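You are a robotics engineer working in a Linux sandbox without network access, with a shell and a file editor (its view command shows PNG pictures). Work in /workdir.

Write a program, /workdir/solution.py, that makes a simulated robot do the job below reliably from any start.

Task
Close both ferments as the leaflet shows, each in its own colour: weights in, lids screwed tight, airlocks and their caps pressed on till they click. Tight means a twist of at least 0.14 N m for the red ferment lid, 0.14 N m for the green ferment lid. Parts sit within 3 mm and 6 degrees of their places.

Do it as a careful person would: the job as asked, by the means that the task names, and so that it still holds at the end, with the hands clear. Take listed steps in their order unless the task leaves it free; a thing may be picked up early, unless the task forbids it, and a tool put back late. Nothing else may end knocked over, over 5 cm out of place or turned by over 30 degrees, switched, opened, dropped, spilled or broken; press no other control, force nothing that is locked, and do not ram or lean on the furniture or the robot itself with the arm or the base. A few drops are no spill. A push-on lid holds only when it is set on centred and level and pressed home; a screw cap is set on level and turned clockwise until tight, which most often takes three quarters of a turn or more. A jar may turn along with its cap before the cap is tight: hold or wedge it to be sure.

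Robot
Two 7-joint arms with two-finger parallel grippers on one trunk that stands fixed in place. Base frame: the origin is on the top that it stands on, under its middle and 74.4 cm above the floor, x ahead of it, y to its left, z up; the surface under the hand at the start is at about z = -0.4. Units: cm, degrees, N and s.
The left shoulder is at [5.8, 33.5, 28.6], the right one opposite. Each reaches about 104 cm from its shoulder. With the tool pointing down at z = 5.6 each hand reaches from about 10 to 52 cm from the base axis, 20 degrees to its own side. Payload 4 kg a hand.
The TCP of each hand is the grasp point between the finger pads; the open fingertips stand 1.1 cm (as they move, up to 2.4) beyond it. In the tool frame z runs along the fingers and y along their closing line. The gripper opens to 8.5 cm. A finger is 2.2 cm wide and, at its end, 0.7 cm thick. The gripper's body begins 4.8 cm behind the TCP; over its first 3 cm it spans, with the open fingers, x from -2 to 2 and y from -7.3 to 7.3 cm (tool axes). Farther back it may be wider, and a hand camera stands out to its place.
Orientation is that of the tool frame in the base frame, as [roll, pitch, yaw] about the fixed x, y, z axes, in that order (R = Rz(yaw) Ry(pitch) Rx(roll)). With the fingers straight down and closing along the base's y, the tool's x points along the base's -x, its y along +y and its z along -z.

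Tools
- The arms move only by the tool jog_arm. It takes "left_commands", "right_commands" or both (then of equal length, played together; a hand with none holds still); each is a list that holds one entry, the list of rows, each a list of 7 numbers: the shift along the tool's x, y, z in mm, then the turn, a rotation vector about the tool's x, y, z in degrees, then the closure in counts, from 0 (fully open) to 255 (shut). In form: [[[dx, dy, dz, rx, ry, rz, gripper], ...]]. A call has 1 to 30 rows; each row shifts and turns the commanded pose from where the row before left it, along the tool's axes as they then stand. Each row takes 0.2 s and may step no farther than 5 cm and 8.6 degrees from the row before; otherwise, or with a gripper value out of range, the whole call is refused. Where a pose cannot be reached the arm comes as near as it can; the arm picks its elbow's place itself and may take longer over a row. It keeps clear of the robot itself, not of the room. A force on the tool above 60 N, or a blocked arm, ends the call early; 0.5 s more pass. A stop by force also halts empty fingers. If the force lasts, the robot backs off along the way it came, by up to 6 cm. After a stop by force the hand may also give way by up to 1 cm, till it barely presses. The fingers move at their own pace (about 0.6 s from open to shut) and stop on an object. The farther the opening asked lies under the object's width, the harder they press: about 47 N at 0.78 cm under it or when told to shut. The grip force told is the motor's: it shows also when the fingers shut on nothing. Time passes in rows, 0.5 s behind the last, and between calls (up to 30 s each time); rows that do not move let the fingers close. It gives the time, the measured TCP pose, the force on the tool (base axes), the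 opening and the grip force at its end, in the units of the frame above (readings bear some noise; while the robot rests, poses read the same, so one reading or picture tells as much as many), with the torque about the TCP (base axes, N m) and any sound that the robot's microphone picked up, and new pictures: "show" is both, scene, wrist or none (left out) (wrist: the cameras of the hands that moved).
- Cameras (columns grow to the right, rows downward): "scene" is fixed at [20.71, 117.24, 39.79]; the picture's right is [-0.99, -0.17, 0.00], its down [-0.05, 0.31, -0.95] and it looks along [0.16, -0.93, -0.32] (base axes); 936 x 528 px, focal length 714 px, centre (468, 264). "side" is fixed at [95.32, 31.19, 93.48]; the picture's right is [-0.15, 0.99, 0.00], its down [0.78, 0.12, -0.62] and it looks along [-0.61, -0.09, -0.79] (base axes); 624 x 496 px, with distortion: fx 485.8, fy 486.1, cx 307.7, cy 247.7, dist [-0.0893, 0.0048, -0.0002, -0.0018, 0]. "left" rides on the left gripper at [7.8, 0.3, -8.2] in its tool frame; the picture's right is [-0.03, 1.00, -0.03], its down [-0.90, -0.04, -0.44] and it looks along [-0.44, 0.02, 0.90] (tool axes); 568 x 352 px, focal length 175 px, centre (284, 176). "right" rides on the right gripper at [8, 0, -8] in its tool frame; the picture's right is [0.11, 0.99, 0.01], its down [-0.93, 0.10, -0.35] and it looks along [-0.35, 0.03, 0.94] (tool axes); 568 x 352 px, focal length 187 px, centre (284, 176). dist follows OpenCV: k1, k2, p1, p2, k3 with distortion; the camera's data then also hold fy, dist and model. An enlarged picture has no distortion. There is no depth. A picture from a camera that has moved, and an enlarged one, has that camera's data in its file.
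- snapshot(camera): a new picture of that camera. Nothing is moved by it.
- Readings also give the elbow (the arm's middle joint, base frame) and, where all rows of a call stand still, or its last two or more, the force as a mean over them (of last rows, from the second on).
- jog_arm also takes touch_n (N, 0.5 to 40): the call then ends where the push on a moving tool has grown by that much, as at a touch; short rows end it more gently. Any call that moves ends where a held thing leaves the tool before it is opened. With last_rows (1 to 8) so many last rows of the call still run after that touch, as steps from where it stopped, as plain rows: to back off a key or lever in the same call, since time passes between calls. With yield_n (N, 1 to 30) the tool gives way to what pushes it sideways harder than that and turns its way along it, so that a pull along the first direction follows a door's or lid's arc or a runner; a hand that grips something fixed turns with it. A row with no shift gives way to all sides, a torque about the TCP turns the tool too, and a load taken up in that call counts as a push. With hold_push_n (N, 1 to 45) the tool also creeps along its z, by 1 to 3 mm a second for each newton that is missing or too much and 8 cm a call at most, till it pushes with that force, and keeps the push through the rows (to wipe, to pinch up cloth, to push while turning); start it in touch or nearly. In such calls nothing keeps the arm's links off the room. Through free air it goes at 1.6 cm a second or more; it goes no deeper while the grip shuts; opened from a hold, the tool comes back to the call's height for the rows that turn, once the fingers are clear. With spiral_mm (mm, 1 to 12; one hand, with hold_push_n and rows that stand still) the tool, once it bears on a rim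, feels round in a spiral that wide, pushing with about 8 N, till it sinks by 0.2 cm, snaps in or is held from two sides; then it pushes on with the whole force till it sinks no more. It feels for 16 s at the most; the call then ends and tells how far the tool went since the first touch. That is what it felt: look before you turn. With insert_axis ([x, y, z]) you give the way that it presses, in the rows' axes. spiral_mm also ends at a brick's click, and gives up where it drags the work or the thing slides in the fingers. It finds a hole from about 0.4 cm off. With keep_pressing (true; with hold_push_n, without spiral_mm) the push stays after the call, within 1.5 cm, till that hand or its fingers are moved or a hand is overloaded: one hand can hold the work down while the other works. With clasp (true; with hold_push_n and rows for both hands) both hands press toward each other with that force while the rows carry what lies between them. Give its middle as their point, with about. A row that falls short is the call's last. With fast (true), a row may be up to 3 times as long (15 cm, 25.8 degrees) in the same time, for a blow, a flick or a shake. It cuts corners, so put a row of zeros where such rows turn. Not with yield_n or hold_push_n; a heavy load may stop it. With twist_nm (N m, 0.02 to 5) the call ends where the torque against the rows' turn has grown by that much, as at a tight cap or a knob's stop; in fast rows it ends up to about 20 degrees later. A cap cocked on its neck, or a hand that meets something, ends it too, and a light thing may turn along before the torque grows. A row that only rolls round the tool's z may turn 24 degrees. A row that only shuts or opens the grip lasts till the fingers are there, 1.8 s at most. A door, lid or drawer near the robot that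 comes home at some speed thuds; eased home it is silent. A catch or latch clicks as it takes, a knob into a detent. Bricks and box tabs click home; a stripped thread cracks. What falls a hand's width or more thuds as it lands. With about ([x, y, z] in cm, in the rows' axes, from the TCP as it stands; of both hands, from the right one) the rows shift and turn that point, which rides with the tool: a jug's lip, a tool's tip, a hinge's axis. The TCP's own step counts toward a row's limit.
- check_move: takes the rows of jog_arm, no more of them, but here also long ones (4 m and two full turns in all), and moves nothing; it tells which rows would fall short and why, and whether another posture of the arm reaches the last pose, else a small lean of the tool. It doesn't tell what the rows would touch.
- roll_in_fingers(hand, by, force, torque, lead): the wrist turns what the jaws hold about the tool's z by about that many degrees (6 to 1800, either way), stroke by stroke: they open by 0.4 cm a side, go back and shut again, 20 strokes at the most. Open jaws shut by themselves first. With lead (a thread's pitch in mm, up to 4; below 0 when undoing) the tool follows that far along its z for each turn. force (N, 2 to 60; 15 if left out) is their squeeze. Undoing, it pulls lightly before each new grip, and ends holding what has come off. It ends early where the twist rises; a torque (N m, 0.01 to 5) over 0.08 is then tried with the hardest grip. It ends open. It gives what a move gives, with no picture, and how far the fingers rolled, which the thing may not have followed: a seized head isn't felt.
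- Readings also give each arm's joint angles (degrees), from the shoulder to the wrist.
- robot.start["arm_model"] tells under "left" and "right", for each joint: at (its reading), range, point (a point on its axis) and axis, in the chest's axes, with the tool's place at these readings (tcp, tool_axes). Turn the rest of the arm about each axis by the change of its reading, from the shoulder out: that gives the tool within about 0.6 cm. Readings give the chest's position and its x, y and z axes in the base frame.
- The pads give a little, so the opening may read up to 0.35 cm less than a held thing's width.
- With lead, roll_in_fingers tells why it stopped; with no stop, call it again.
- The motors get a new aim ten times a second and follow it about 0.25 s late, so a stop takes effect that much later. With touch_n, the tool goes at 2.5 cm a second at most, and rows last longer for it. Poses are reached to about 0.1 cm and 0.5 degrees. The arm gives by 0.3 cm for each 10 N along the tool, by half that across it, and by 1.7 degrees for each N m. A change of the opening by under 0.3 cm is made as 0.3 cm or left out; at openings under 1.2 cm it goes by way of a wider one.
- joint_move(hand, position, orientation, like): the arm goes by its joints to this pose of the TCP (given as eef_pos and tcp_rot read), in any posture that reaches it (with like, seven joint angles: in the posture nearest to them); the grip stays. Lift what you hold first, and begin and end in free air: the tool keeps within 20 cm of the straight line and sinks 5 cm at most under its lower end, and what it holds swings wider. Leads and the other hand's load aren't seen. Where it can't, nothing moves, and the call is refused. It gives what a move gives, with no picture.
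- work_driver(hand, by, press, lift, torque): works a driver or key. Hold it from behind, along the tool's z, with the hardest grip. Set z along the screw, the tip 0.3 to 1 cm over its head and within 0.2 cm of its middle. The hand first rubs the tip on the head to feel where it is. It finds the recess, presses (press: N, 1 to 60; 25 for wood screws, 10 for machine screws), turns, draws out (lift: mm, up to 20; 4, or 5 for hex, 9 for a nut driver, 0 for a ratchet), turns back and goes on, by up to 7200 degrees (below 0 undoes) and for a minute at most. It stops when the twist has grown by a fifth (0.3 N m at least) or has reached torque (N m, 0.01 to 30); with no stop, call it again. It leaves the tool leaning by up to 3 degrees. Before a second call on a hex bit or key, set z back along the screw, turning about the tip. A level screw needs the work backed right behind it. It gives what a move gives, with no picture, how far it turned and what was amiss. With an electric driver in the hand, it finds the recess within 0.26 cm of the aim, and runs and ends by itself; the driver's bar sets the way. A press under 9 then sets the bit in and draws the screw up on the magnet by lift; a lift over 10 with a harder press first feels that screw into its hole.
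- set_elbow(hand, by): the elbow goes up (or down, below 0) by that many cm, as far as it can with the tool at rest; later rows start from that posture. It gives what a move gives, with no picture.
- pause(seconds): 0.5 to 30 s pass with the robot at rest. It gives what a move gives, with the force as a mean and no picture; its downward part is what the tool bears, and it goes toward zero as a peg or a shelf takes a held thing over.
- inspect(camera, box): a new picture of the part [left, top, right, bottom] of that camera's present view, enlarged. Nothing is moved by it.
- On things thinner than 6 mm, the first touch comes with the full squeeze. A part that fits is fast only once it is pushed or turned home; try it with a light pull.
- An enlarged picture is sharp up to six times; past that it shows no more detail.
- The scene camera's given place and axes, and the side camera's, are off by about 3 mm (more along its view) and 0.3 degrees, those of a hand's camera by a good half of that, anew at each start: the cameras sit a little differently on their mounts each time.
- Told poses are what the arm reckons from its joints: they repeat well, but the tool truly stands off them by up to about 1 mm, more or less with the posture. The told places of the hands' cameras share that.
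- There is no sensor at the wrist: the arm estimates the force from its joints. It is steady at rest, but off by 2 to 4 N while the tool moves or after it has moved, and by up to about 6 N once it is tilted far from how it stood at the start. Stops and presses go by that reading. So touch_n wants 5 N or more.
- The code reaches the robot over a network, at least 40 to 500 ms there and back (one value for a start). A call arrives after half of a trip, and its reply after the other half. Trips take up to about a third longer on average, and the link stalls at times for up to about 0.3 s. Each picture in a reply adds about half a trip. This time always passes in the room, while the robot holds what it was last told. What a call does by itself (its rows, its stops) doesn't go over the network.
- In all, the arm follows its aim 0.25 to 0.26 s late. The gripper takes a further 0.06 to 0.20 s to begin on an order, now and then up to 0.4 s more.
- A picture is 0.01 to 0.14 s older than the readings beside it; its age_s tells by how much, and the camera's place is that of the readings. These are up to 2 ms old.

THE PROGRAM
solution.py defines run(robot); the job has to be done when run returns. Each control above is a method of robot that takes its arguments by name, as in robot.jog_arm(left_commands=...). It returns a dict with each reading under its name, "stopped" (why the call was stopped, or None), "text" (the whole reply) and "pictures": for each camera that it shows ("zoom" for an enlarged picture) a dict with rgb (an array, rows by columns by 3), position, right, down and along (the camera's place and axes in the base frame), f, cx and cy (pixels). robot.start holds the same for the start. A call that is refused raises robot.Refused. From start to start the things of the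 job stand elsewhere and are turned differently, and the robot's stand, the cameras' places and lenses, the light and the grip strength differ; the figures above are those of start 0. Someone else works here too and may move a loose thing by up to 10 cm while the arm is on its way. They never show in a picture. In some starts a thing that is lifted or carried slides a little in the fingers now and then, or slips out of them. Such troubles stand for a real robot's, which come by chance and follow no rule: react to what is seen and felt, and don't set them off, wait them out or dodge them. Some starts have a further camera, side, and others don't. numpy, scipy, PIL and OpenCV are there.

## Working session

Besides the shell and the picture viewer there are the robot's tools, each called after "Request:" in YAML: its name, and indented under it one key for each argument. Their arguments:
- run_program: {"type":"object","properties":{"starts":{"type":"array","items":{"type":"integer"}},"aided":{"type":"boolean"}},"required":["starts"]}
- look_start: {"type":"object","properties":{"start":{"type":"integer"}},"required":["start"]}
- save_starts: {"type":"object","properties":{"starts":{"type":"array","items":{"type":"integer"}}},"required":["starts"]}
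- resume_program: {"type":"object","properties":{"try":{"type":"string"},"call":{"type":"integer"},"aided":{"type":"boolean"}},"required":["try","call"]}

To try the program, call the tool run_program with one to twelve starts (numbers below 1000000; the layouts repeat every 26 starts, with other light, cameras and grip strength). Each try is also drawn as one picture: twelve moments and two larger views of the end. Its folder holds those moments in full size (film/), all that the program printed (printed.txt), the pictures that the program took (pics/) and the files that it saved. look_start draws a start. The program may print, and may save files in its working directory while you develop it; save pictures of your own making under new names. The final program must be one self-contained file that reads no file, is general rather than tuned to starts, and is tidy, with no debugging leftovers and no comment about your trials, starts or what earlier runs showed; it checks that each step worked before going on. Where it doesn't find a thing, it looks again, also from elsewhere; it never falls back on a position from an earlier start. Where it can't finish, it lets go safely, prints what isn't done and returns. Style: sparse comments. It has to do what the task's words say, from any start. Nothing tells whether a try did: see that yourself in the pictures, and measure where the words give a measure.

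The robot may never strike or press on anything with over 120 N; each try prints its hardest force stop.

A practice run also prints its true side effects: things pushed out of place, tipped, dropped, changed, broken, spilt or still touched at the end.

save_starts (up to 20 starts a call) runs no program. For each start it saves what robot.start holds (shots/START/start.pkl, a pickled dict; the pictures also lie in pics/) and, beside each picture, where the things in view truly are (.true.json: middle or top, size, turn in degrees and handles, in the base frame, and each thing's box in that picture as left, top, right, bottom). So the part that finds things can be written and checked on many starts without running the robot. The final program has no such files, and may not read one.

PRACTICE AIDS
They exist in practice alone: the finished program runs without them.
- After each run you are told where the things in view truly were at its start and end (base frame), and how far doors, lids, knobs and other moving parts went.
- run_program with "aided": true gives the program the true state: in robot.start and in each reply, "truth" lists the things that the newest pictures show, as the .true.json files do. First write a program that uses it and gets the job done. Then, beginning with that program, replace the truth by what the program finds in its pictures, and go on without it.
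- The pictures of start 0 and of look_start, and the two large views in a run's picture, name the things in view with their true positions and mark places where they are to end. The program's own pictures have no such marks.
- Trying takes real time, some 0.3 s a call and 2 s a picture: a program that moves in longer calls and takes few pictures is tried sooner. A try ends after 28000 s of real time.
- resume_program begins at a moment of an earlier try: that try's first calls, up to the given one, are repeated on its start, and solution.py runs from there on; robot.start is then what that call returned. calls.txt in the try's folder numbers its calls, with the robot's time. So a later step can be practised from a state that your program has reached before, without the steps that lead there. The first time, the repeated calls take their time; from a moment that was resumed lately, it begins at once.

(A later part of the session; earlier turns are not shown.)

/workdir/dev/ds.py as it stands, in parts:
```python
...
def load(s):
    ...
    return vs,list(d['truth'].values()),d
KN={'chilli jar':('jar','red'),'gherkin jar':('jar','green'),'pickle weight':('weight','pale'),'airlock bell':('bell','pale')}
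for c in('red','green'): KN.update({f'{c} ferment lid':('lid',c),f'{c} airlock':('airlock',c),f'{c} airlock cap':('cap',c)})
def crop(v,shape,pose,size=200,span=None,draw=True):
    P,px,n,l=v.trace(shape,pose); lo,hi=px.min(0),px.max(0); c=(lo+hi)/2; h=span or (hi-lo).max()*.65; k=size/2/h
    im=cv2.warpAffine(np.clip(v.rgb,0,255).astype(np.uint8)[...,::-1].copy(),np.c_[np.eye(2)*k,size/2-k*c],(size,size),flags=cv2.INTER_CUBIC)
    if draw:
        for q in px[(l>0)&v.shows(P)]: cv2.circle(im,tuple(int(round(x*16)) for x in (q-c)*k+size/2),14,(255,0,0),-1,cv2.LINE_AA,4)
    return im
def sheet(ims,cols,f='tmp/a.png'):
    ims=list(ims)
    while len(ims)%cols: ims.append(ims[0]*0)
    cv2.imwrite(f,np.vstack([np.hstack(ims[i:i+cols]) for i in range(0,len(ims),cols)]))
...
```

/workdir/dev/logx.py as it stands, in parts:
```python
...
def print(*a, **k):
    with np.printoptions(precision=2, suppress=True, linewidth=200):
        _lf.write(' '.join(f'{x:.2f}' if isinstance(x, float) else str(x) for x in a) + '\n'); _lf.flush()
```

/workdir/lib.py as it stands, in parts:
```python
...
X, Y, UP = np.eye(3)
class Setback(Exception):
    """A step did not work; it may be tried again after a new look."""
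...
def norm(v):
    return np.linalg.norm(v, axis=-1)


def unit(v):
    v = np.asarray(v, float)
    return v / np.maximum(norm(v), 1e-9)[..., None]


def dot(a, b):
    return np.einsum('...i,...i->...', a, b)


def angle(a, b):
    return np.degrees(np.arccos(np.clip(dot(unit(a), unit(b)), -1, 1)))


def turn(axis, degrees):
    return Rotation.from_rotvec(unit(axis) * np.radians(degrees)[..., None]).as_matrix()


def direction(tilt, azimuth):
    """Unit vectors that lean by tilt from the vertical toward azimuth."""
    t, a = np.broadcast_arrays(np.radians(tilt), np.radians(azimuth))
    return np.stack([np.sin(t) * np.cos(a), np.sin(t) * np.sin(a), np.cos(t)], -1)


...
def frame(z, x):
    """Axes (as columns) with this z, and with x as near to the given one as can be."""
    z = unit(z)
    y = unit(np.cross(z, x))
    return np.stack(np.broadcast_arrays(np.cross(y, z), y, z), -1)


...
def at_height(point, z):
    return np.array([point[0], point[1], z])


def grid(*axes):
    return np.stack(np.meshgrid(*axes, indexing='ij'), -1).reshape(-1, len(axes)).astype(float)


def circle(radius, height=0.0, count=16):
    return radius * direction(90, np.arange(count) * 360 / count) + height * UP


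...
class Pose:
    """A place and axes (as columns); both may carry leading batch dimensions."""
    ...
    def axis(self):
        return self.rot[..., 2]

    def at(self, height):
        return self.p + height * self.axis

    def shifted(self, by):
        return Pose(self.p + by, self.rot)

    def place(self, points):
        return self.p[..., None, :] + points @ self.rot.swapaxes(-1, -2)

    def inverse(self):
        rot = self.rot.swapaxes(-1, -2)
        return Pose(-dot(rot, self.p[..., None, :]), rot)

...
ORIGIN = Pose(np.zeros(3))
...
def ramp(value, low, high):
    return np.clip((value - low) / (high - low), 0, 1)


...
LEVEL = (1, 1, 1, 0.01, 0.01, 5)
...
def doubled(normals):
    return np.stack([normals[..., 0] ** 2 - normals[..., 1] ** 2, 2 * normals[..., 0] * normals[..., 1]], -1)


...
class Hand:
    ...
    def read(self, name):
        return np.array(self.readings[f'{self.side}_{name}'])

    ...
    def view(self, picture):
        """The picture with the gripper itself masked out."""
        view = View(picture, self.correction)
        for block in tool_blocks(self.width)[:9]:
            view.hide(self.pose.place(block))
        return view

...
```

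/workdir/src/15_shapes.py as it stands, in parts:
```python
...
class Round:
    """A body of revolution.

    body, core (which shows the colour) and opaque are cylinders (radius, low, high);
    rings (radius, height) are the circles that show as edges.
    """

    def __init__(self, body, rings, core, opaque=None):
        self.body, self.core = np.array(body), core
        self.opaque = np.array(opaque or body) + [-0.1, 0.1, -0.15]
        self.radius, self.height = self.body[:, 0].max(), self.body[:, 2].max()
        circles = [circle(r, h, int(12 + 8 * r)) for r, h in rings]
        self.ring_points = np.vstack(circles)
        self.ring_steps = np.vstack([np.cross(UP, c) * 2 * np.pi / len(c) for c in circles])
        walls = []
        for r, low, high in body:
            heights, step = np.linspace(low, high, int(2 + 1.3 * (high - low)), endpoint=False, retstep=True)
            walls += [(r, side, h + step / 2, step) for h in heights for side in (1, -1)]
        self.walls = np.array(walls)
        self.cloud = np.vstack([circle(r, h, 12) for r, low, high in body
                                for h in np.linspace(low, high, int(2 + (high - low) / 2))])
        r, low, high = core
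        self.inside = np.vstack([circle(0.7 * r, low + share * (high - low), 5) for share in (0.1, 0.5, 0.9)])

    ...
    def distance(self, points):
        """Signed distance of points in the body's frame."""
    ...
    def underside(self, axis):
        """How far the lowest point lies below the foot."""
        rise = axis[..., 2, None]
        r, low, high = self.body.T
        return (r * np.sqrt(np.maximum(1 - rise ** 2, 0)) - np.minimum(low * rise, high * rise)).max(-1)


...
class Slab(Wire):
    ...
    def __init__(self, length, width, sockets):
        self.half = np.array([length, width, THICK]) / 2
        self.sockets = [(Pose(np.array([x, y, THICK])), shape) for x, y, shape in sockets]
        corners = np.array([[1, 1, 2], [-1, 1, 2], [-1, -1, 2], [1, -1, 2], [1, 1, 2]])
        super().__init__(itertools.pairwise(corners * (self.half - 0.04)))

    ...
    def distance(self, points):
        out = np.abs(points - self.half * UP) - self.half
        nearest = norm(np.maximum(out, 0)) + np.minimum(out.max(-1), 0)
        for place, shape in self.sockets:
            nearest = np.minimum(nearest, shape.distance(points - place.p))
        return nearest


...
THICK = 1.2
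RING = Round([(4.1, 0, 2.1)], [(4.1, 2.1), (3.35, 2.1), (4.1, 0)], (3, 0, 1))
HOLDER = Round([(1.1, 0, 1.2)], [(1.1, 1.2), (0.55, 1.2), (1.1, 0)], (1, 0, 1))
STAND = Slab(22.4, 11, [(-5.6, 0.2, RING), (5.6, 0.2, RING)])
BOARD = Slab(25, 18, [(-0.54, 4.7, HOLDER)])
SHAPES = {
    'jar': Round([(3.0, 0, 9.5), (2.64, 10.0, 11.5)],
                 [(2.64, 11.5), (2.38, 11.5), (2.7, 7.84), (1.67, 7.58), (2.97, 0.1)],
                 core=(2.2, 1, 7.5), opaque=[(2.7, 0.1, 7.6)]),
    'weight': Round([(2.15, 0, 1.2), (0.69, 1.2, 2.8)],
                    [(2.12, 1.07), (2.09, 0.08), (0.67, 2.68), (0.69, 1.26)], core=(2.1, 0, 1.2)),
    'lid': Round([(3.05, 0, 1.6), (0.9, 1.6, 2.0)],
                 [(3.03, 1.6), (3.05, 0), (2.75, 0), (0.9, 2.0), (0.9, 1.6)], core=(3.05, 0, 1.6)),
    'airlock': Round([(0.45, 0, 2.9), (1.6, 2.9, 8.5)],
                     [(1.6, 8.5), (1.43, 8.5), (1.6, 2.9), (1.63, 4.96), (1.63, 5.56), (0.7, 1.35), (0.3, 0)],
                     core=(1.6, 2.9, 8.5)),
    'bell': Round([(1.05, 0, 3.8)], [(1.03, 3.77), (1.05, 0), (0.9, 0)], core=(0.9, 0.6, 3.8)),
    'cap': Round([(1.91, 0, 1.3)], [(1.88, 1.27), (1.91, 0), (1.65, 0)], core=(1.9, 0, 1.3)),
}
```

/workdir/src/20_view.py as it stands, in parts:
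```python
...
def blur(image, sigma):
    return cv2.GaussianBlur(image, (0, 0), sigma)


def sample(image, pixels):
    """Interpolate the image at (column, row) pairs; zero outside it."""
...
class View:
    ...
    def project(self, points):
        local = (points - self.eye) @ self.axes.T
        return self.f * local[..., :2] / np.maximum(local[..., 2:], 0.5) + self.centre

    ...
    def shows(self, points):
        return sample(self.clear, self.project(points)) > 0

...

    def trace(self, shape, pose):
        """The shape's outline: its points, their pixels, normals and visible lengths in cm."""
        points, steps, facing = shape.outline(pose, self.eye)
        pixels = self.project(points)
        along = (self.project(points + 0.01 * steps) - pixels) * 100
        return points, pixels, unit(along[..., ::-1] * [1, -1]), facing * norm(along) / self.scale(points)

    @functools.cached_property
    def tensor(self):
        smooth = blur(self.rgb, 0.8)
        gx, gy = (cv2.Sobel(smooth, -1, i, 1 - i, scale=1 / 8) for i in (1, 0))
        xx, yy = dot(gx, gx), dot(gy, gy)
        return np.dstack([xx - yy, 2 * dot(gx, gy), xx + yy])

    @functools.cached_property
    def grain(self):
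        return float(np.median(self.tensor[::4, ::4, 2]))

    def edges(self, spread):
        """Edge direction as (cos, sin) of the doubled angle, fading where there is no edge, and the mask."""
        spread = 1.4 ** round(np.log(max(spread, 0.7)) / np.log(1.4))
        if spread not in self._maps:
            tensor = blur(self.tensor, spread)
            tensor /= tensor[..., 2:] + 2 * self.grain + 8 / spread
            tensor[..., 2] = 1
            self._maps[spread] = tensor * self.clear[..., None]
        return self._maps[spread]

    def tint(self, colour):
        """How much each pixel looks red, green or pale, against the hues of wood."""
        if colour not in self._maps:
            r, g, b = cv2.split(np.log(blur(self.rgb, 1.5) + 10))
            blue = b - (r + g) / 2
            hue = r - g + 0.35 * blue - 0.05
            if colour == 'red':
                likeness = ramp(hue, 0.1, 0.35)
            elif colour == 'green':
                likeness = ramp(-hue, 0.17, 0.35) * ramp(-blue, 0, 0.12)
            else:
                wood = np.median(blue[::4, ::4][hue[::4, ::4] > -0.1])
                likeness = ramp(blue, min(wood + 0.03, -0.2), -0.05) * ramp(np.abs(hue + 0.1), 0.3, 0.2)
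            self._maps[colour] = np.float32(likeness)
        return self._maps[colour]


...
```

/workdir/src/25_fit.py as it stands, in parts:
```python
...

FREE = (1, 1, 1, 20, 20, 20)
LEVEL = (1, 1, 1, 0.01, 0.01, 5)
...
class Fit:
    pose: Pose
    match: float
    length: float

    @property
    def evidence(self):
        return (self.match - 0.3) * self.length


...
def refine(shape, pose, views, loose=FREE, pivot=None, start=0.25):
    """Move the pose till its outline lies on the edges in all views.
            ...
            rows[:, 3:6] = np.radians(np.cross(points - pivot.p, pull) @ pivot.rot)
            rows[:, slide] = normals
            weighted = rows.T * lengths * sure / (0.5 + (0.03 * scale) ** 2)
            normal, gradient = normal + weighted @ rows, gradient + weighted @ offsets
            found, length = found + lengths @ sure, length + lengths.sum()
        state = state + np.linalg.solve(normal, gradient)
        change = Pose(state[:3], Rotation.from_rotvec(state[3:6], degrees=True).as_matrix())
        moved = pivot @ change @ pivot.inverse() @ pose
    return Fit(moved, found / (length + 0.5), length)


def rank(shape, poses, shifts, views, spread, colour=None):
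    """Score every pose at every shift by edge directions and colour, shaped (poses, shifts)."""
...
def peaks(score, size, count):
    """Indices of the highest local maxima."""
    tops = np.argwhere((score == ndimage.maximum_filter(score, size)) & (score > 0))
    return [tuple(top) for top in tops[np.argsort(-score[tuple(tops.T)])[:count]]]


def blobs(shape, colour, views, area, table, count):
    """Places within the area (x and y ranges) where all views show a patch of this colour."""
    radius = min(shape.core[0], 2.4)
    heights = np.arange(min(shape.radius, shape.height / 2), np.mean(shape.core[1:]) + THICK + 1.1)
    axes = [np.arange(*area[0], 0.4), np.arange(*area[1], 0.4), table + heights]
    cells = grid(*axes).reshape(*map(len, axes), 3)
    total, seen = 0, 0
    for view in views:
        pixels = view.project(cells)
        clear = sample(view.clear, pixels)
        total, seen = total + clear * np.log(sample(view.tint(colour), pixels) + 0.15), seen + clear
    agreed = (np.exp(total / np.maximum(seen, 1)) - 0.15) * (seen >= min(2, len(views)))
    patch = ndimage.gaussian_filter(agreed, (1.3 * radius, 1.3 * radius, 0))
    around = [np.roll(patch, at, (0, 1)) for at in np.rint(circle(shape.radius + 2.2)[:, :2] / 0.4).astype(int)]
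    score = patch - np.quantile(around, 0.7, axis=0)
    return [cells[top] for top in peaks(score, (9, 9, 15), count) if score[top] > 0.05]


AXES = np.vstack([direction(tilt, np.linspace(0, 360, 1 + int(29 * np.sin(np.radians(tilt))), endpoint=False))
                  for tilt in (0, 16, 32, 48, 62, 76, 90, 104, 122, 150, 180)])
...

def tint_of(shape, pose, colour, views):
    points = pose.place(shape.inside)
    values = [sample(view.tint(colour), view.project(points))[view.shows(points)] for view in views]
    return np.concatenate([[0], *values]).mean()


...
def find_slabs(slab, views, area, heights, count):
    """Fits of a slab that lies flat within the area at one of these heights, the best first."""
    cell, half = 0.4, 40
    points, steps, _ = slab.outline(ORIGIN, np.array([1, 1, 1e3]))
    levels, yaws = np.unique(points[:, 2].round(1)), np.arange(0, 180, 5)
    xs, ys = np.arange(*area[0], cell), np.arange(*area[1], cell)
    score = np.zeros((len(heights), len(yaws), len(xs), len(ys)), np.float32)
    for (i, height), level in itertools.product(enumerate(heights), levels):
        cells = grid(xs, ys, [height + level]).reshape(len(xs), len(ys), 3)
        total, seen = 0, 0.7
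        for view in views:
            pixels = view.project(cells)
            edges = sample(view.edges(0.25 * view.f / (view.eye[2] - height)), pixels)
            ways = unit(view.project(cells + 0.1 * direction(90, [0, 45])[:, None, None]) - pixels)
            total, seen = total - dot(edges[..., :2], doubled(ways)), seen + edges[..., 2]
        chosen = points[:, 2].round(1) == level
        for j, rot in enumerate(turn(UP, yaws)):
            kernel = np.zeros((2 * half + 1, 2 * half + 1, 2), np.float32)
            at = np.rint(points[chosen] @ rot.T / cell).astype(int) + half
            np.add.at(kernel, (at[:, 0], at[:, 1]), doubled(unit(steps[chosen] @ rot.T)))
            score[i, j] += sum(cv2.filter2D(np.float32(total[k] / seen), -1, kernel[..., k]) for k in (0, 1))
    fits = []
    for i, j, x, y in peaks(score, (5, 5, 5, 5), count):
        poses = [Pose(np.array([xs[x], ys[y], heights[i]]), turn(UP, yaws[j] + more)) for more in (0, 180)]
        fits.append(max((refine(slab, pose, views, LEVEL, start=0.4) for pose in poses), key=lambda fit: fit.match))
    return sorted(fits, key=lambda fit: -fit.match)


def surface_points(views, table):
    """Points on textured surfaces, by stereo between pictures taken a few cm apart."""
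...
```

View /workdir/tmp/a.png

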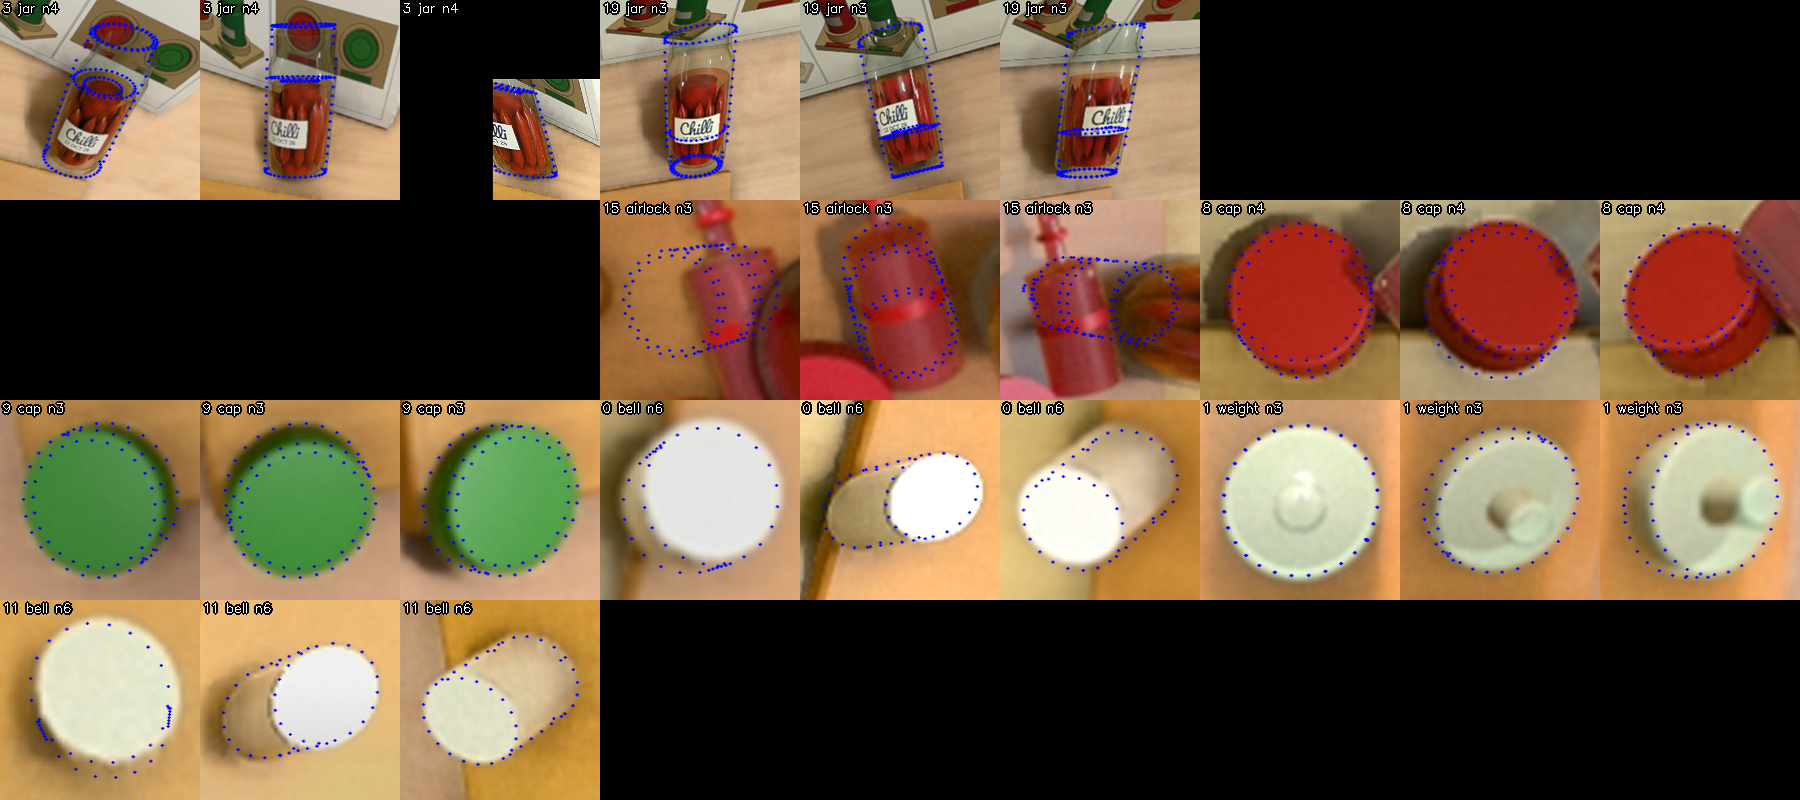

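```bash
cd /workdir && python3 - <<'E'
s=open('src/25_fit.py').read()
a=s.index("AXES = np.vstack"); b=s.index("def tint_of")
s=s[:a]+'''def track(shape, pose, views, distance=0.6, degrees=8.0):
    """The best fit within this distance and lean of the pose."""
    middle = Pose(pose.at(shape.height / 2), pose.rot)
    leans = np.linspace(-degrees, degrees, 1 + 2 * int(np.ceil(degrees * shape.height / 48)))
    turns = Rotation.from_rotvec(grid(leans, leans, [0]), degrees=True).as_matrix()
    poses = middle @ Pose(np.zeros((len(turns), 3)), turns) @ middle.inverse() @ pose
    steps = np.linspace(-distance, distance, 7)
    shifts = grid(steps, steps, steps[1:-1])
    score = rank(shape, poses, shifts, views, distance / 6)
    i, j = np.unravel_index(score.argmax(), score.shape)
    return refine(shape, poses[i].shifted(shifts[j]), views, FREE, middle, distance / 4)


AXES = np.vstack([direction(tilt, np.linspace(0, 360, 1 + int(29 * np.sin(np.radians(tilt))), endpoint=False))
                  for tilt in (0, 18, 34, 50, 63, 76, 90, 104, 122, 150, 180)])


def search(shape, colour, views, area, table, doubt):
    """The best fit of a part that rests in any attitude within the area; doubt(place) counts against it."""
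    axes, steps = np.tile(AXES, (2, 1)), np.linspace(-1, 1, 9) * (0.8 + 0.1 * shape.height)
    shifts, guesses = grid(steps, steps, [0]), []

    def unlikely(pose):
        return doubt(pose.at(shape.height / 2)) + 0.1 * (pose.axis[2] < -0.4)

    for spot in blobs(shape, colour, views, area, table, doubt):
        near = sorted((view for view in views if view.shows(spot)), key=lambda view: norm(view.eye - spot))[:4]
        feet = spot - np.mean(shape.core[1:]) * axes
        feet[:, 2] = table + shape.underside(axes) + np.repeat([0, THICK], len(AXES))
        poses = Pose(feet, frame(axes, [0.3, 0.4, 0.5]))
        score = rank(shape, poses, shifts, near, 0.5 * steps[5], colour)
        best = score.max(1) + 0.04 * (axes[:, 2] > 0.99) - 0.05 * (axes[:, 2] < -0.4)
        for _ in range(3):
            i = best.argmax()
            guesses.append((best[i] - doubt(spot), poses[i].shifted(shifts[score[i].argmax()]), near))
            best[angle(axes, axes[i]) < 20] = -np.inf
    results = [(-np.inf, None)]
    for _, pose, near in sorted(guesses, key=lambda guess: -guess[0])[:8]:
        fit = track(shape, pose, near)
        tint = tint_of(shape, fit.pose, colour, near)
        if tint > 0.25:
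            results.append((fit.match + 0.2 * min(tint, 0.8) - unlikely(fit.pose), fit))
    return max(results, key=lambda result: result[0])[1]


'''+s[b:]
s=s.replace("def blobs(shape, colour, views, area, table, count):","def blobs(shape, colour, views, area, table, doubt):")
s=s.replace("np.mean(shape.core[1:]) + THICK + 1.1)","min(shape.core[2], 6) + THICK + 0.6)")
s=s.replace("    return [cells[top] for top in peaks(score, (9, 9, 15), count) if score[top] > 0.05]\n",
"""    tops = {top: score[top] * (1 - 2 * doubt(cells[top])) for top in peaks(score, (9, 9, 15), 40)}
    return [cells[top] for top in sorted(tops, key=tops.get)[-(9 if colour == 'pale' else 5):] if tops[top] > 0.05]
""")
s=s.replace("FREE = (1, 1, 1, 20, 20, 20)","FREE = (0.5, 0.5, 0.5, 10, 10, 10)")
s=s.replace('''    length: float

    @property
    def evidence(self):
        return (self.match - 0.3) * self.length
''','').replace("return Fit(moved, found / (length + 0.5), length)","return Fit(moved, found / (length + 1))")
open('src/25_fit.py','w').write(s)
s=open('src/15_shapes.py').read()
s=s.replace("[(1.03, 3.77), (1.05, 0), (0.9, 0)], core=(0.9, 0.6, 3.8)","[(1.04, 3.78), (1.04, 0.02)], core=(0.9, 0, 3.8)").replace("[(1.88, 1.27), (1.91, 0), (1.65, 0)]","[(1.88, 1.27), (1.91, 0)]")
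open('src/15_shapes.py','w').write(s)
E
cat > src/30_world.py <<'E'
# ---------------------------------------------------------------- what is where

BENCH = ((4, 64), (-76, 76))
COLOURS = ('red', 'green')


@dataclass(eq=False)
class Part:
    kind: str
    ferment: str
    pose: Pose = None
    fitted: bool = False
    false_places: list = field(default_factory=list)

    @property
    def shape(self):
        return SHAPES[self.kind]

    @property
    def colour(self):
        return 'pale' if self.kind in ('weight', 'bell') else self.ferment

    @property
    def middle(self):
        return self.pose.at(self.shape.height / 2)

    def __str__(self):
        return f"{self.ferment} ferment's {self.kind}"


class World:
    """The table, the stand, the boards, the parts, and all other things as a field of distances."""

    CELL, CORNER, SIZE = 0.7, np.array([-10, -95, -3]), (140, 272, 60)

    def __init__(self, shoulders):
        self.parts = {(colour, kind): Part(kind, colour) for kind in SHAPES for colour in COLOURS}
        self.posts = [(Round([(7, -2, 1), (5.5, 0, top[2] + 6)]), Pose(at_height(top, 0))) for top in shoulders]
        self.posts.append((Round([(9, -2, 14), (5, 0, 70)]), ORIGIN))
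        self.table, self.stand, self.boards = None, None, []
        self.rings = {}
        self.clutter = np.full(self.SIZE, 50, np.float32)

    def read_furniture(self, views):
        stands = find_slabs(STAND, views, BENCH, (-0.9, 0.1), 3)
        if not stands or stands[0].match < 0.4:
            raise Setback('the stand is not in sight')
        self.stand, self.table = stands[0].pose, stands[0].pose.p[2]
        self.boards = []
        for fit in find_slabs(BOARD, views, BENCH, [self.table], 4):
            if fit.match > 0.5 and all(norm(fit.pose.p - board.p) > 15 for board in self.boards):
                self.boards.append(Pose(at_height(fit.pose.p, self.table), fit.pose.rot))
        del self.boards[len(COLOURS):]
        rings = [self.stand @ place for place, _ in STAND.sockets]
        strips = grid(np.linspace(-2.8, 2.8, 20), [-5.4, -5, -4.6, 4.6, 5, 5.4], [0])

        def greenness(ring):
            return sum((sample(view.hues[..., 0], view.project(ring.place(strips)))
                        * view.shows(ring.place(strips))).sum() for view in views) * -1

        self.rings = dict(zip(COLOURS, sorted(rings, key=greenness)))

    def seek(self, part, views, area=BENCH):
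        """Search these views for a loose part, away from where the others are."""
        others = [other for other in self.parts.values() if other.pose and other is not part]

        def doubt(place):
            taken = any(other.shape.distance(other.pose.inverse().place(place[None]))[0] < 0.3 for other in others)
            refuted = any(norm(place - false) < 2 for false in part.false_places)
            remote = min(norm((place - slab.p)[:2]) for slab in [self.stand, *self.boards])
            return taken + 0.3 * refuted + 0.015 * max(remote - 20, 0)

        return search(part.shape, part.colour, views, area, self.table, doubt)

    def read_parts(self, views):
        loose = [part for part in self.parts.values() if not part.fitted]
        for part in loose:
            part.pose = None
        for kind in ('lid', 'weight', 'cap', 'jar', 'airlock', 'bell'):
            pair = [part for part in loose if part.kind == kind]
            for part in pair:
                fit = self.seek(part, views)
                part.pose = fit.pose if fit and fit.match > 0.75 * part.shape.sure else None
            if len(pair) == 2 and all(part.colour == 'pale' and part.pose for part in pair):
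                first, second = pair
                if (first.pose.p - second.pose.p) @ (self.rings[first.ferment].p - self.rings[second.ferment].p) < 0:
                    first.pose, second.pose = second.pose, first.pose

    def read_clutter(self, points):
        self.clutter[:] = 50
        points = points[points[:, 2] > self.table + 1]
        points = points[self.gaps(points, floor=False) > 2]
        cells = np.rint((points - self.CORNER) / self.CELL).astype(int)
        cells = cells[((cells >= 0) & (cells < self.SIZE)).all(1)]
        counts = np.zeros(self.SIZE, np.float32)
        np.add.at(counts, tuple(cells.T), 1)
        solid = (counts > 0) & (27 * ndimage.uniform_filter(counts, 3) > 5.5)
        levels = np.arange(self.SIZE[2])
        tops = ndimage.grey_closing((solid * levels).max(2), (3, 9))
        self.clutter = np.float32(ndimage.distance_transform_edt(levels >= tops[..., None] + (tops[..., None] > 0),
                                                                 self.CELL))

    def gaps(self, points, without=(), floor=True):
        """The distance from each point to the nearest thing, as far as 6 cm."""
        flat = points.reshape(-1, 3)
        cells = (flat - self.CORNER) / self.CELL
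        gaps = np.minimum(ndimage.map_coordinates(self.clutter, cells.T, order=1, mode='nearest'), 6)
        if floor:
            gaps = np.minimum(gaps, flat[:, 2] - self.table)
        bodies = [(part.shape, part.pose) for part in self.parts.values() if part.pose and part not in without]
        for shape, pose in bodies + self.posts + [(STAND, self.stand)] + [(BOARD, board) for board in self.boards]:
            corners = pose.place(shape.cloud)
            near = ((flat > corners.min(0) - 6) & (flat < corners.max(0) + 6)).all(1)
            gaps[near] = np.minimum(gaps[near], shape.distance(pose.inverse().place(flat[near])))
        return gaps.reshape(points.shape[:-1])
E
python3 - <<'E'
s=open('/workdir/src/15_shapes.py').read()
s=s.replace('''rings (radius, height) are the circles that show as edges.
    """

    def __init__(self, body, rings, core, opaque=None):
        self.body, self.core = np.array(body), core
''','''rings (radius, height) are the circles that show as edges; sure is the share of its outline
    that has to be found for it to count as seen.
    """

    def __init__(self, body, rings=((1, 0),), core=None, opaque=None, sure=0.55):
        self.body, self.core, self.sure = np.array(body), core or body[0], sure
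''').replace("r, low, high = core\n","r, low, high = self.core\n")
s=s.replace(", (3, 0, 1))",")").replace(", (1, 0, 1))",")").replace(", core=(2.1, 0, 1.2)","").replace(", core=(3.05, 0, 1.6)","").replace(", core=(0.9, 0, 3.8)","").replace(", core=(1.9, 0, 1.3)","")
s=s.replace("opaque=[(2.7, 0.1, 7.6)])","opaque=[(2.7, 0.1, 7.6)], sure=0.33)").replace("core=(1.6, 2.9, 8.5))","core=(1.6, 2.9, 8.5), sure=0.45)")
s=s.replace("        super().__init__(itertools.pairwise(corners * (self.half - 0.04)))","        self.cloud = corners * self.half\n        super().__init__(itertools.pairwise(corners * (self.half - 0.04)))")
open('/workdir/src/15_shapes.py','w').write(s)
s=open('/workdir/src/20_view.py').read()
s=s.replace('''    def tint(self, colour):
        """How much each pixel looks red, green or pale, against the hues of wood."""
        if colour not in self._maps:
            r, g, b = cv2.split(np.log(blur(self.rgb, 1.5) + 10))
            blue = b - (r + g) / 2
            hue = r - g + 0.35 * blue - 0.05
''','''    @functools.cached_property
    def hues(self):
        """For each pixel, how much redder than wood it is, and how blue."""
        r, g, b = cv2.split(np.log(blur(self.rgb, 1.5) + 10))
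        blue = b - (r + g) / 2
        return np.dstack([r - g + 0.35 * blue - 0.05, blue])

    def tint(self, colour):
        """How much each pixel looks red, green or pale."""
        if colour not in self._maps:
            hue, blue = cv2.split(self.hues)
''')
open('/workdir/src/20_view.py','w').write(s)
E
cat > tmp/t5.py <<'E'
from dev.ds import *
cv2.setNumThreads(1)
for s in map(int,sys.argv[1:]):
    vs,T,d=(load2 if s in NEW else load)(s); t0=time.time(); w=World([np.array([5.8,y,28.6]) for y in(33.5,-33.5)]); w.read_furniture(vs); t1=time.time(); w.read_parts(vs); o=[]
    for p in w.parts.values():
        if p.pose is None: o.append(f'{p} NONE'); continue
        t=min([t for t in T if KN.get(t['name'])==(p.kind,p.colour)],key=lambda t:norm(p.middle-t['centre'])); e=norm(p.middle-t['centre']); ti=angle(p.pose.axis,UP)
        if e>.45 or abs(ti-t['tilt'])>4: o.append(f"{p} e{e:.2f} {ti:.0f}/{t['tilt']};")
    t=[t for t in T if t['name']=='ferment stand'][0]
    if s in NEW: w.read_clutter(np.vstack([surface_points(x,w.table) for x in d]))
    pickle.dump(w,open(f'data/world{s}.pkl','wb'))
    print(s,f'{t1-t0:.0f}s {time.time()-t1:.0f}s',len(w.boards),w.rings['red'].p[1]>w.rings['green'].p[1],w.stand.p-at_height(t['centre'],t['foot_top_z'][0]),*o,flush=True)
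E
./py -c pass; export OMP_NUM_THREADS=1; time (./py tmp/t5.py 0 1 2 3 4 5 6 7 8 9 11 & (sleep 1; ./py tmp/t5.py 12 13 17 19 10 14 15 33 37 18); wait)
```

```text
0 8s 29s 2 True [0.14 0.01 0.01] red ferment's airlock e24.52 58/0; red ferment's bell e40.04 83/0; red ferment's cap e49.34 103/29;
12 8s 32s 2 True [ 0.07  0.08 -0.23]
1 8s 32s 2 True [ 0.45  0.29 -0.21] green ferment's weight e1.26 176/0;
13 8s 31s 1 True [ 0.39  0.04 -0.05] red ferment's airlock e29.81 30/90; red ferment's cap e47.74 91/0;
2 8s 28s 2 True [ 0.18 -0.1  -0.24] green ferment's bell e0.30 9/0;
17 8s 30s 2 True [0.05 0.05 0.  ] red ferment's jar e0.15 85/90;
3 8s 29s 1 True [ 0.17 -0.13 -0.07] red ferment's lid NONE
19 7s 28s 2 True [ 0.    0.24 -0.15] red ferment's jar e2.61 107/72; green ferment's bell e0.32 6/0;
4 8s 27s 2 True [ 0.11  0.   -0.15]
10 8s 34s 2 True [ 0.21 -0.11 -0.17]
5 8s 28s 2 True [ 0.28 -0.02 -0.02]
14 8s 33s 2 True [ 0.19  0.22 -0.05]
6 8s 28s 2 True [ 0.15  0.02 -0.2 ] red ferment's bell e47.92 45/0; red ferment's cap e39.10 89/0;
15 8s 36s 2 True [ 0.36  0.06 -0.16] red ferment's cap e0.45 1/0;
7 8s 27s 2 True [ 0.22 -0.09 -0.07]
33 7s 33s 2 True [ 0.15 -0.19 -0.12]
8 7s 31s 1 True [ 0.12  0.01 -0.1 ] red ferment's bell e29.96 109/0;
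37 7s 35s 2 True [ 0.26  0.13 -0.09]
9 7s 27s 2 True [ 0.35  0.09 -0.12]
11 8s 27s 2 True [ 0.31  0.12 -0.02]
18 8s 33s 2 True [ 0.21 -0.06 -0.06]
real	6m51.658s
user	13m4.502s
sys	0m22.281s
```

```bash
cd /workdir && cat > tmp/t6.py <<'E'
from dev.ds import *
for s in (0,6,13,3,8):
    w=pickle.load(open(f'data/world{s}.pkl','rb')); print(s,[b.p for b in w.boards])
acc={}
def add(k,a,n): x=acc.setdefault(k,[0,0]); x[0]=x[0]+a; x[1]=x[1]+n
for s in ALL:
    vs,T,d=load(s)
    for t in T:
        P=Pose(at_height(t['centre'],t['foot_top_z'][0]),turn(UP,t['yaw'])) if 'yaw' in t else None
        for v in vs:
            E=v.edges(.7)
            def resp(Q,Tn):
                sh=Q.shape; Q=P.place(Q.reshape(-1,3)); px=v.project(Q); d=unit(v.project(Q+.01*np.broadcast_to(Tn,sh).reshape(-1,3)@P.rot.T)-px); e=sample(E,px); g=np.sqrt(sample(v.tensor,px)[:,2]).clip(0,25)
                return (-dot(e[:,:2],doubled(d))*g).reshape(sh[:-1]).sum(-1),e[:,2].reshape(sh[:-1]).sum(-1)
            if t['name']=='ferment stand':
                for z in(1.2,3.3):
                    G=P.place(grid(np.arange(-12,12,.04),np.arange(-6.4,6.4,.04),[z])); px=v.project(G); ok=sample(v.clear,px); add(('top',z),(np.sqrt(sample(v.tensor,px)[:,2]).clip(0,25)*ok).reshape(600,320).T,ok.reshape(600,320).T*1.)
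            if t['name'] in('chilli jar','gherkin jar') and t['tilt']==0:
                c=circle(1,0,32); rh=grid(np.arange(-.4,12.4,.04),np.arange(1,3.6,.04)).reshape(320,-1,2); add('jar',*resp(rh[...,1,None,None]*c+rh[...,0,None,None]*UP,np.cross(UP,c)))
ims=[]
for k,(a,n) in acc.items(): m=a/n; ims.append(np.uint8(255*ramp(m,m.min(),m.max()))[::-1])
m=acc['top',3.3][0]/acc['top',3.3][1]; m2=acc['top',1.2][0]/acc['top',1.2][1]
from scipy.signal import find_peaks
def pk(p,o): return find_peaks(p,prominence=.7)[0]*.04+o
print('x',pk(m[160:176].mean(0),-12),'y',pk(m[:,152:168].mean(1),-6.4),pk(m[:,432:448].mean(1),-6.4)); print('rect',pk(m2[np.r_[40:70,270:290]].mean(0),-12),pk(m2[:,270:330].mean(1),-6.4))
cv2.imwrite('tmp/a.png',cv2.resize(np.hstack(ims),None,fx=1.5,fy=1.5))
E
./py tmp/t6.py
```

```text
0 [array([ 23.98, -22.02,  -0.39]), array([53.3 ,  8.84, -0.39])]
6 [array([ 30.98, -44.33,  -0.9 ]), array([ 55.02, -12.64,  -0.9 ])]
13 [array([ 32.57, -46.23,  -0.45])]
3 [array([ 22.74, -42.  ,  -0.77])]
8 [array([ 30.33, -35.31,  -0.9 ])]
x [-11.36  -9.72  -8.68  -4.32  -2.32  -1.52   1.48   2.36   8.88   9.68  11.08] y [-3.84 -2.84  3.64  4.44  5.28  5.64] [-3.84 -2.84  3.6   4.44  5.32]
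rect [-11.16  -6.52   4.28  11.16] [-5.44 -0.24  5.48]
```

View /workdir/tmp/a.png

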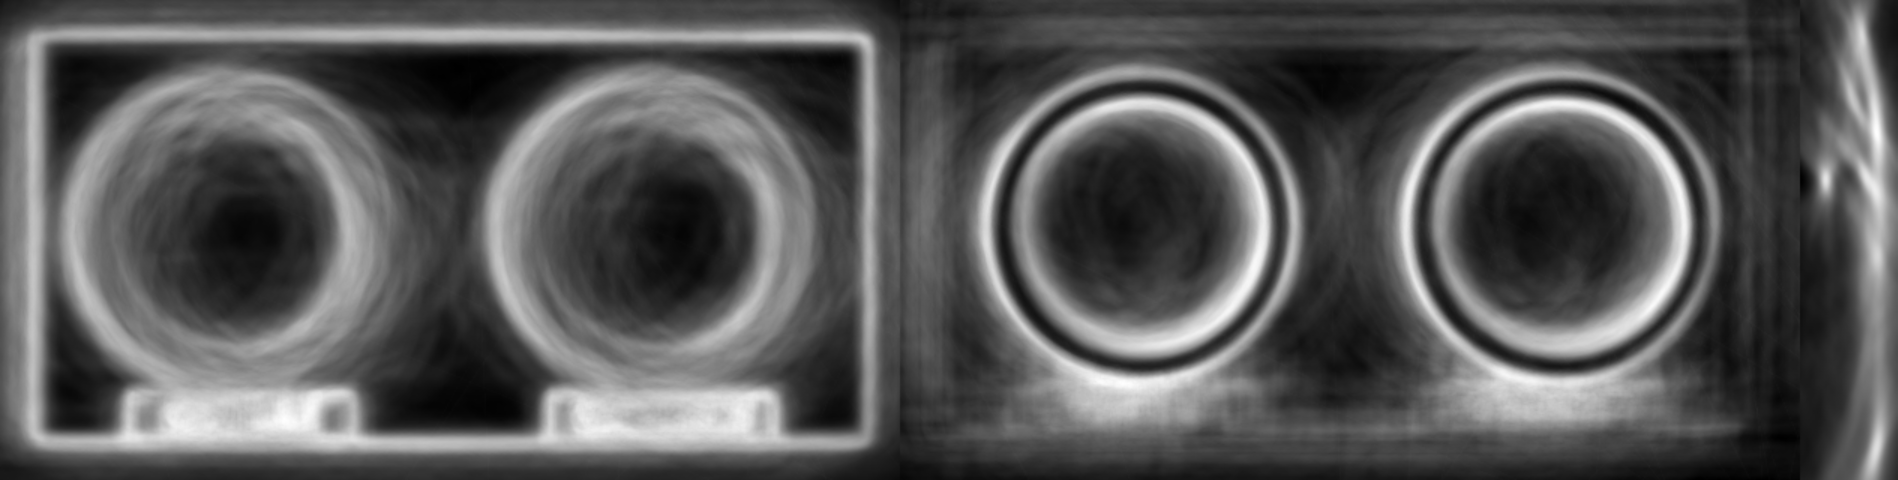

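```bash
cd /workdir && python3 - <<'E'
s=open('src/15_shapes.py').read()
s=s.replace("5.6, 0.2,","5.6, 0.4,").replace("[(4.1, 2.1), (3.35, 2.1), (4.1, 0)]","[(4.08, 2.1), (3.3, 2.1), (4.1, 0)]")
open('src/15_shapes.py','w').write(s)
s=open('src/25_fit.py').read()
s=s.replace('''    for i, j, x, y in peaks(score, (5, 5, 5, 5), count):
''','''    for x, y in peaks(score.max((0, 1)), 11, count):
        i, j = np.unravel_index(score[..., x, y].argmax(), score.shape[:2])
''').replace("np.arange(0, 180, 5)","np.arange(0, 180, 4)")
open('src/25_fit.py','w').write(s)
s=open('src/30_world.py').read()
s=s.replace('''[self.table], 4):
            if fit.match > 0.5 and all(norm(fit.pose.p - board.p) > 15 for board in self.boards):
''','''[self.table], 7):
            apart = all(norm(fit.pose.p - slab.p) > 12 for slab in [self.stand, *self.boards])
            if apart and fit.match > 0.45 and tint_of(BOARD, fit.pose, 'pale', views) < 0.3:
''').replace("        del self.boards[len(COLOURS):]\n","")
open('src/30_world.py','w').write(s)
s=open('src/15_shapes.py').read()
s=s.replace("        self.cloud = corners * self.half\n","        self.cloud = corners * self.half\n        self.inside = grid([-0.8, -0.3, 0.3, 0.8], [-0.8, 0, 0.8], [2]) * self.half\n")
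open('src/15_shapes.py','w').write(s)
E
./py -c pass; export OMP_NUM_THREADS=1; time (./py tmp/t5.py 0 1 3 6 & (sleep 1; ./py tmp/t5.py 13 8 17 19); wait)
```

```text
0 9s 27s 1 True [-0.04  0.07  0.16] red ferment's airlock e110.60 89/0; green ferment's bell NONE red ferment's cap e49.35 103/29; green ferment's cap e0.12 155/27;
13 9s 29s 2 True [0.12 0.11 0.09]
1 9s 30s 2 True [ 0.62  0.43 -0.08] green ferment's weight e1.26 176/0;
8 9s 31s 1 True [0.65 0.41 0.07] red ferment's bell e29.96 109/0;
3 9s 28s 2 True [ 0.6  -0.39 -0.  ] red ferment's jar e1.08 56/53;
17 9s 30s 2 True [-0.19 -0.06  0.13] red ferment's jar e0.12 85/90;
6 9s 30s 1 True [ 0.02  0.17 -0.13] red ferment's bell e29.82 79/0; red ferment's cap e39.07 90/0;
19 9s 28s 2 True [0.02 0.14 0.03] red ferment's jar e2.61 107/72;
real	2m37.210s
user	4m54.929s
sys	0m11.148s
```

```bash
cd /workdir && cat > tmp/t7.py <<'E'
from dev.ds import *
ims=[]
for s in (0,6,8):
    vs,T,d=load(s); t=[t for t in T if t['name']=='chilli board'][0]; P=Pose(at_height(t['centre'],t['foot_top_z'][0]),turn(UP,t['yaw']))
    f=refine(BOARD,P,vs,LEVEL); print(s,P.p,f.pose.p,f.match,tint_of(BOARD,P,'pale',vs),[(g.pose.p,round(float(g.match),2),round(tint_of(BOARD,g.pose,'pale',vs),2)) for g in find_slabs(BOARD,vs,BENCH,[P.p[2]],7)])
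    ims+=[crop(v,BOARD,f.pose,330) for v in vs[:3]]
sheet(ims,5)
E
./py tmp/t7.py
```

```text
Traceback (most recent call last):
  File "/workdir/tmp/t7.py", line 4, in <module>
    vs,T,d=load(s); t=[t for t in T if t['name']=='chilli board'][0]; P=Pose(at_height(t['centre'],t['foot_top_z'][0]),turn(UP,t['yaw']))
                      ~~~~~~~~~~~~~~~~~~~~~~~~~~~~~~~~~~~~~~~~~~~^^^
IndexError: list index out of range
```

View /workdir/tmp/a.png

```text
The path /workdir/tmp/a.png does not exist. Please provide a valid path.
```

```bash
cd /workdir && sed -i "s/t=\[t for t in T if t\['name'\]=='chilli board'\]\[0\]; P=.*/P=Pose(np.array({0:[34.7,47.3,-.4],6:[28,26,-.7],8:[25,33,-.8]}[s]),turn(UP,-99))/" tmp/t7.py; ./py tmp/t7.py
```

```text
0 [34.7 47.3 -0.4] [34.52 47.31 -0.44] 0.606625455599171 0.0 [(array([ 23.98, -22.02,  -0.25]), 0.73, np.float64(0.01)), (array([53.34,  8.92,  0.15]), 0.71, np.float64(0.77)), (array([ 22.8 , -30.16,  -0.13]), 0.4, np.float64(0.01)), (array([56.49,  6.78, -0.33]), 0.29, np.float64(0.74)), (array([ 28.04, -18.84,  -0.71]), 0.27, np.float64(0.01)), (array([  7.62, -37.02,  -1.13]), 0.23, np.float64(0.34)), (array([28.71, 46.86,  0.26]), 0.21, np.float64(0.03))]
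6 [28.  26.  -0.7] [27.95 25.68 -0.68] 0.1708722437290994 0.09667152013148993 [(array([ 30.98, -44.33,  -0.55]), 0.72, np.float64(0.03)), (array([ 54.85, -13.74,  -0.16]), 0.62, np.float64(0.64)), (array([ 58.52, -17.32,  -0.53]), 0.54, np.float64(0.67)), (array([ 31.21, -53.02,  -0.7 ]), 0.33, np.float64(0.01)), (array([ 27.49, -48.05,  -0.67]), 0.32, np.float64(0.0)), (array([26.58, 24.11, -0.98]), 0.23, np.float64(0.09)), (array([ 26.45, -39.59,  -0.66]), 0.19, np.float64(0.0))]
8 [25.  33.  -0.8] [24.95 33.17 -0.93] 0.16402896939886533 0.033818883608268985 [(array([ 30.34, -35.31,  -0.81]), 0.63, np.float64(0.04)), (array([45.83, -7.07, -0.29]), 0.44, np.float64(0.66)), (array([ 28.28, -10.64,  -0.45]), 0.31, np.float64(0.11)), (array([48.77, -2.79, -1.01]), 0.27, np.float64(0.58)), (array([ 31.17, -45.45,  -0.48]), 0.27, np.float64(0.0)), (array([31.79, 35.93, -1.16]), 0.23, np.float64(0.11)), (array([ 25.11, -31.15,  -0.25]), 0.19, np.float64(0.02))]
```

View /workdir/tmp/a.png

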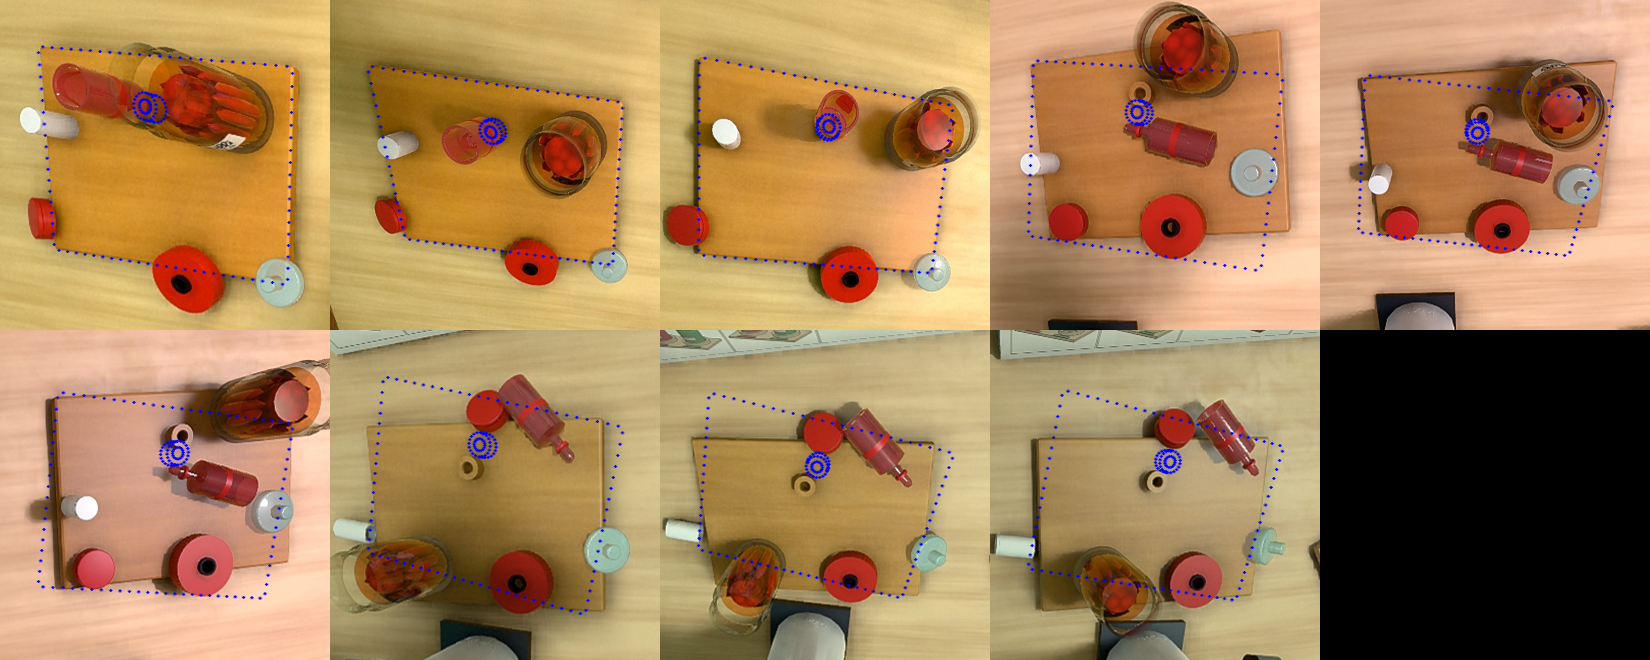

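```bash
cd /workdir && cat > tmp/t7.py <<'E'
from dev.ds import *
ims=[]
for s,h in ((0,-.4),(6,-.7),(8,-.8)):
  vs,T,d=load(s)
  xs,ys=np.arange(4,64,.4),np.arange(-76,76,.4); cells=grid(xs,ys,[h+1.2]).reshape(len(xs),len(ys),3)
  for sp in(.25,.14):
    total,seen=0,.7
    for view in vs:
        pixels=view.project(cells); edges=sample(view.edges(sp*view.f/50),pixels)
        ways=unit(view.project(cells+0.1*direction(90,[0,45])[:,None,None])-pixels); total,seen=total-dot(edges[...,:2],doubled(ways)),seen+edges[...,2]
    ims.append(cv2.resize(np.uint8(127+127*total[0]/seen)[::-1,::-1],None,fx=2,fy=2))
sheet(ims,2)
E
./py tmp/t7.py
```

```text
(no output)
```

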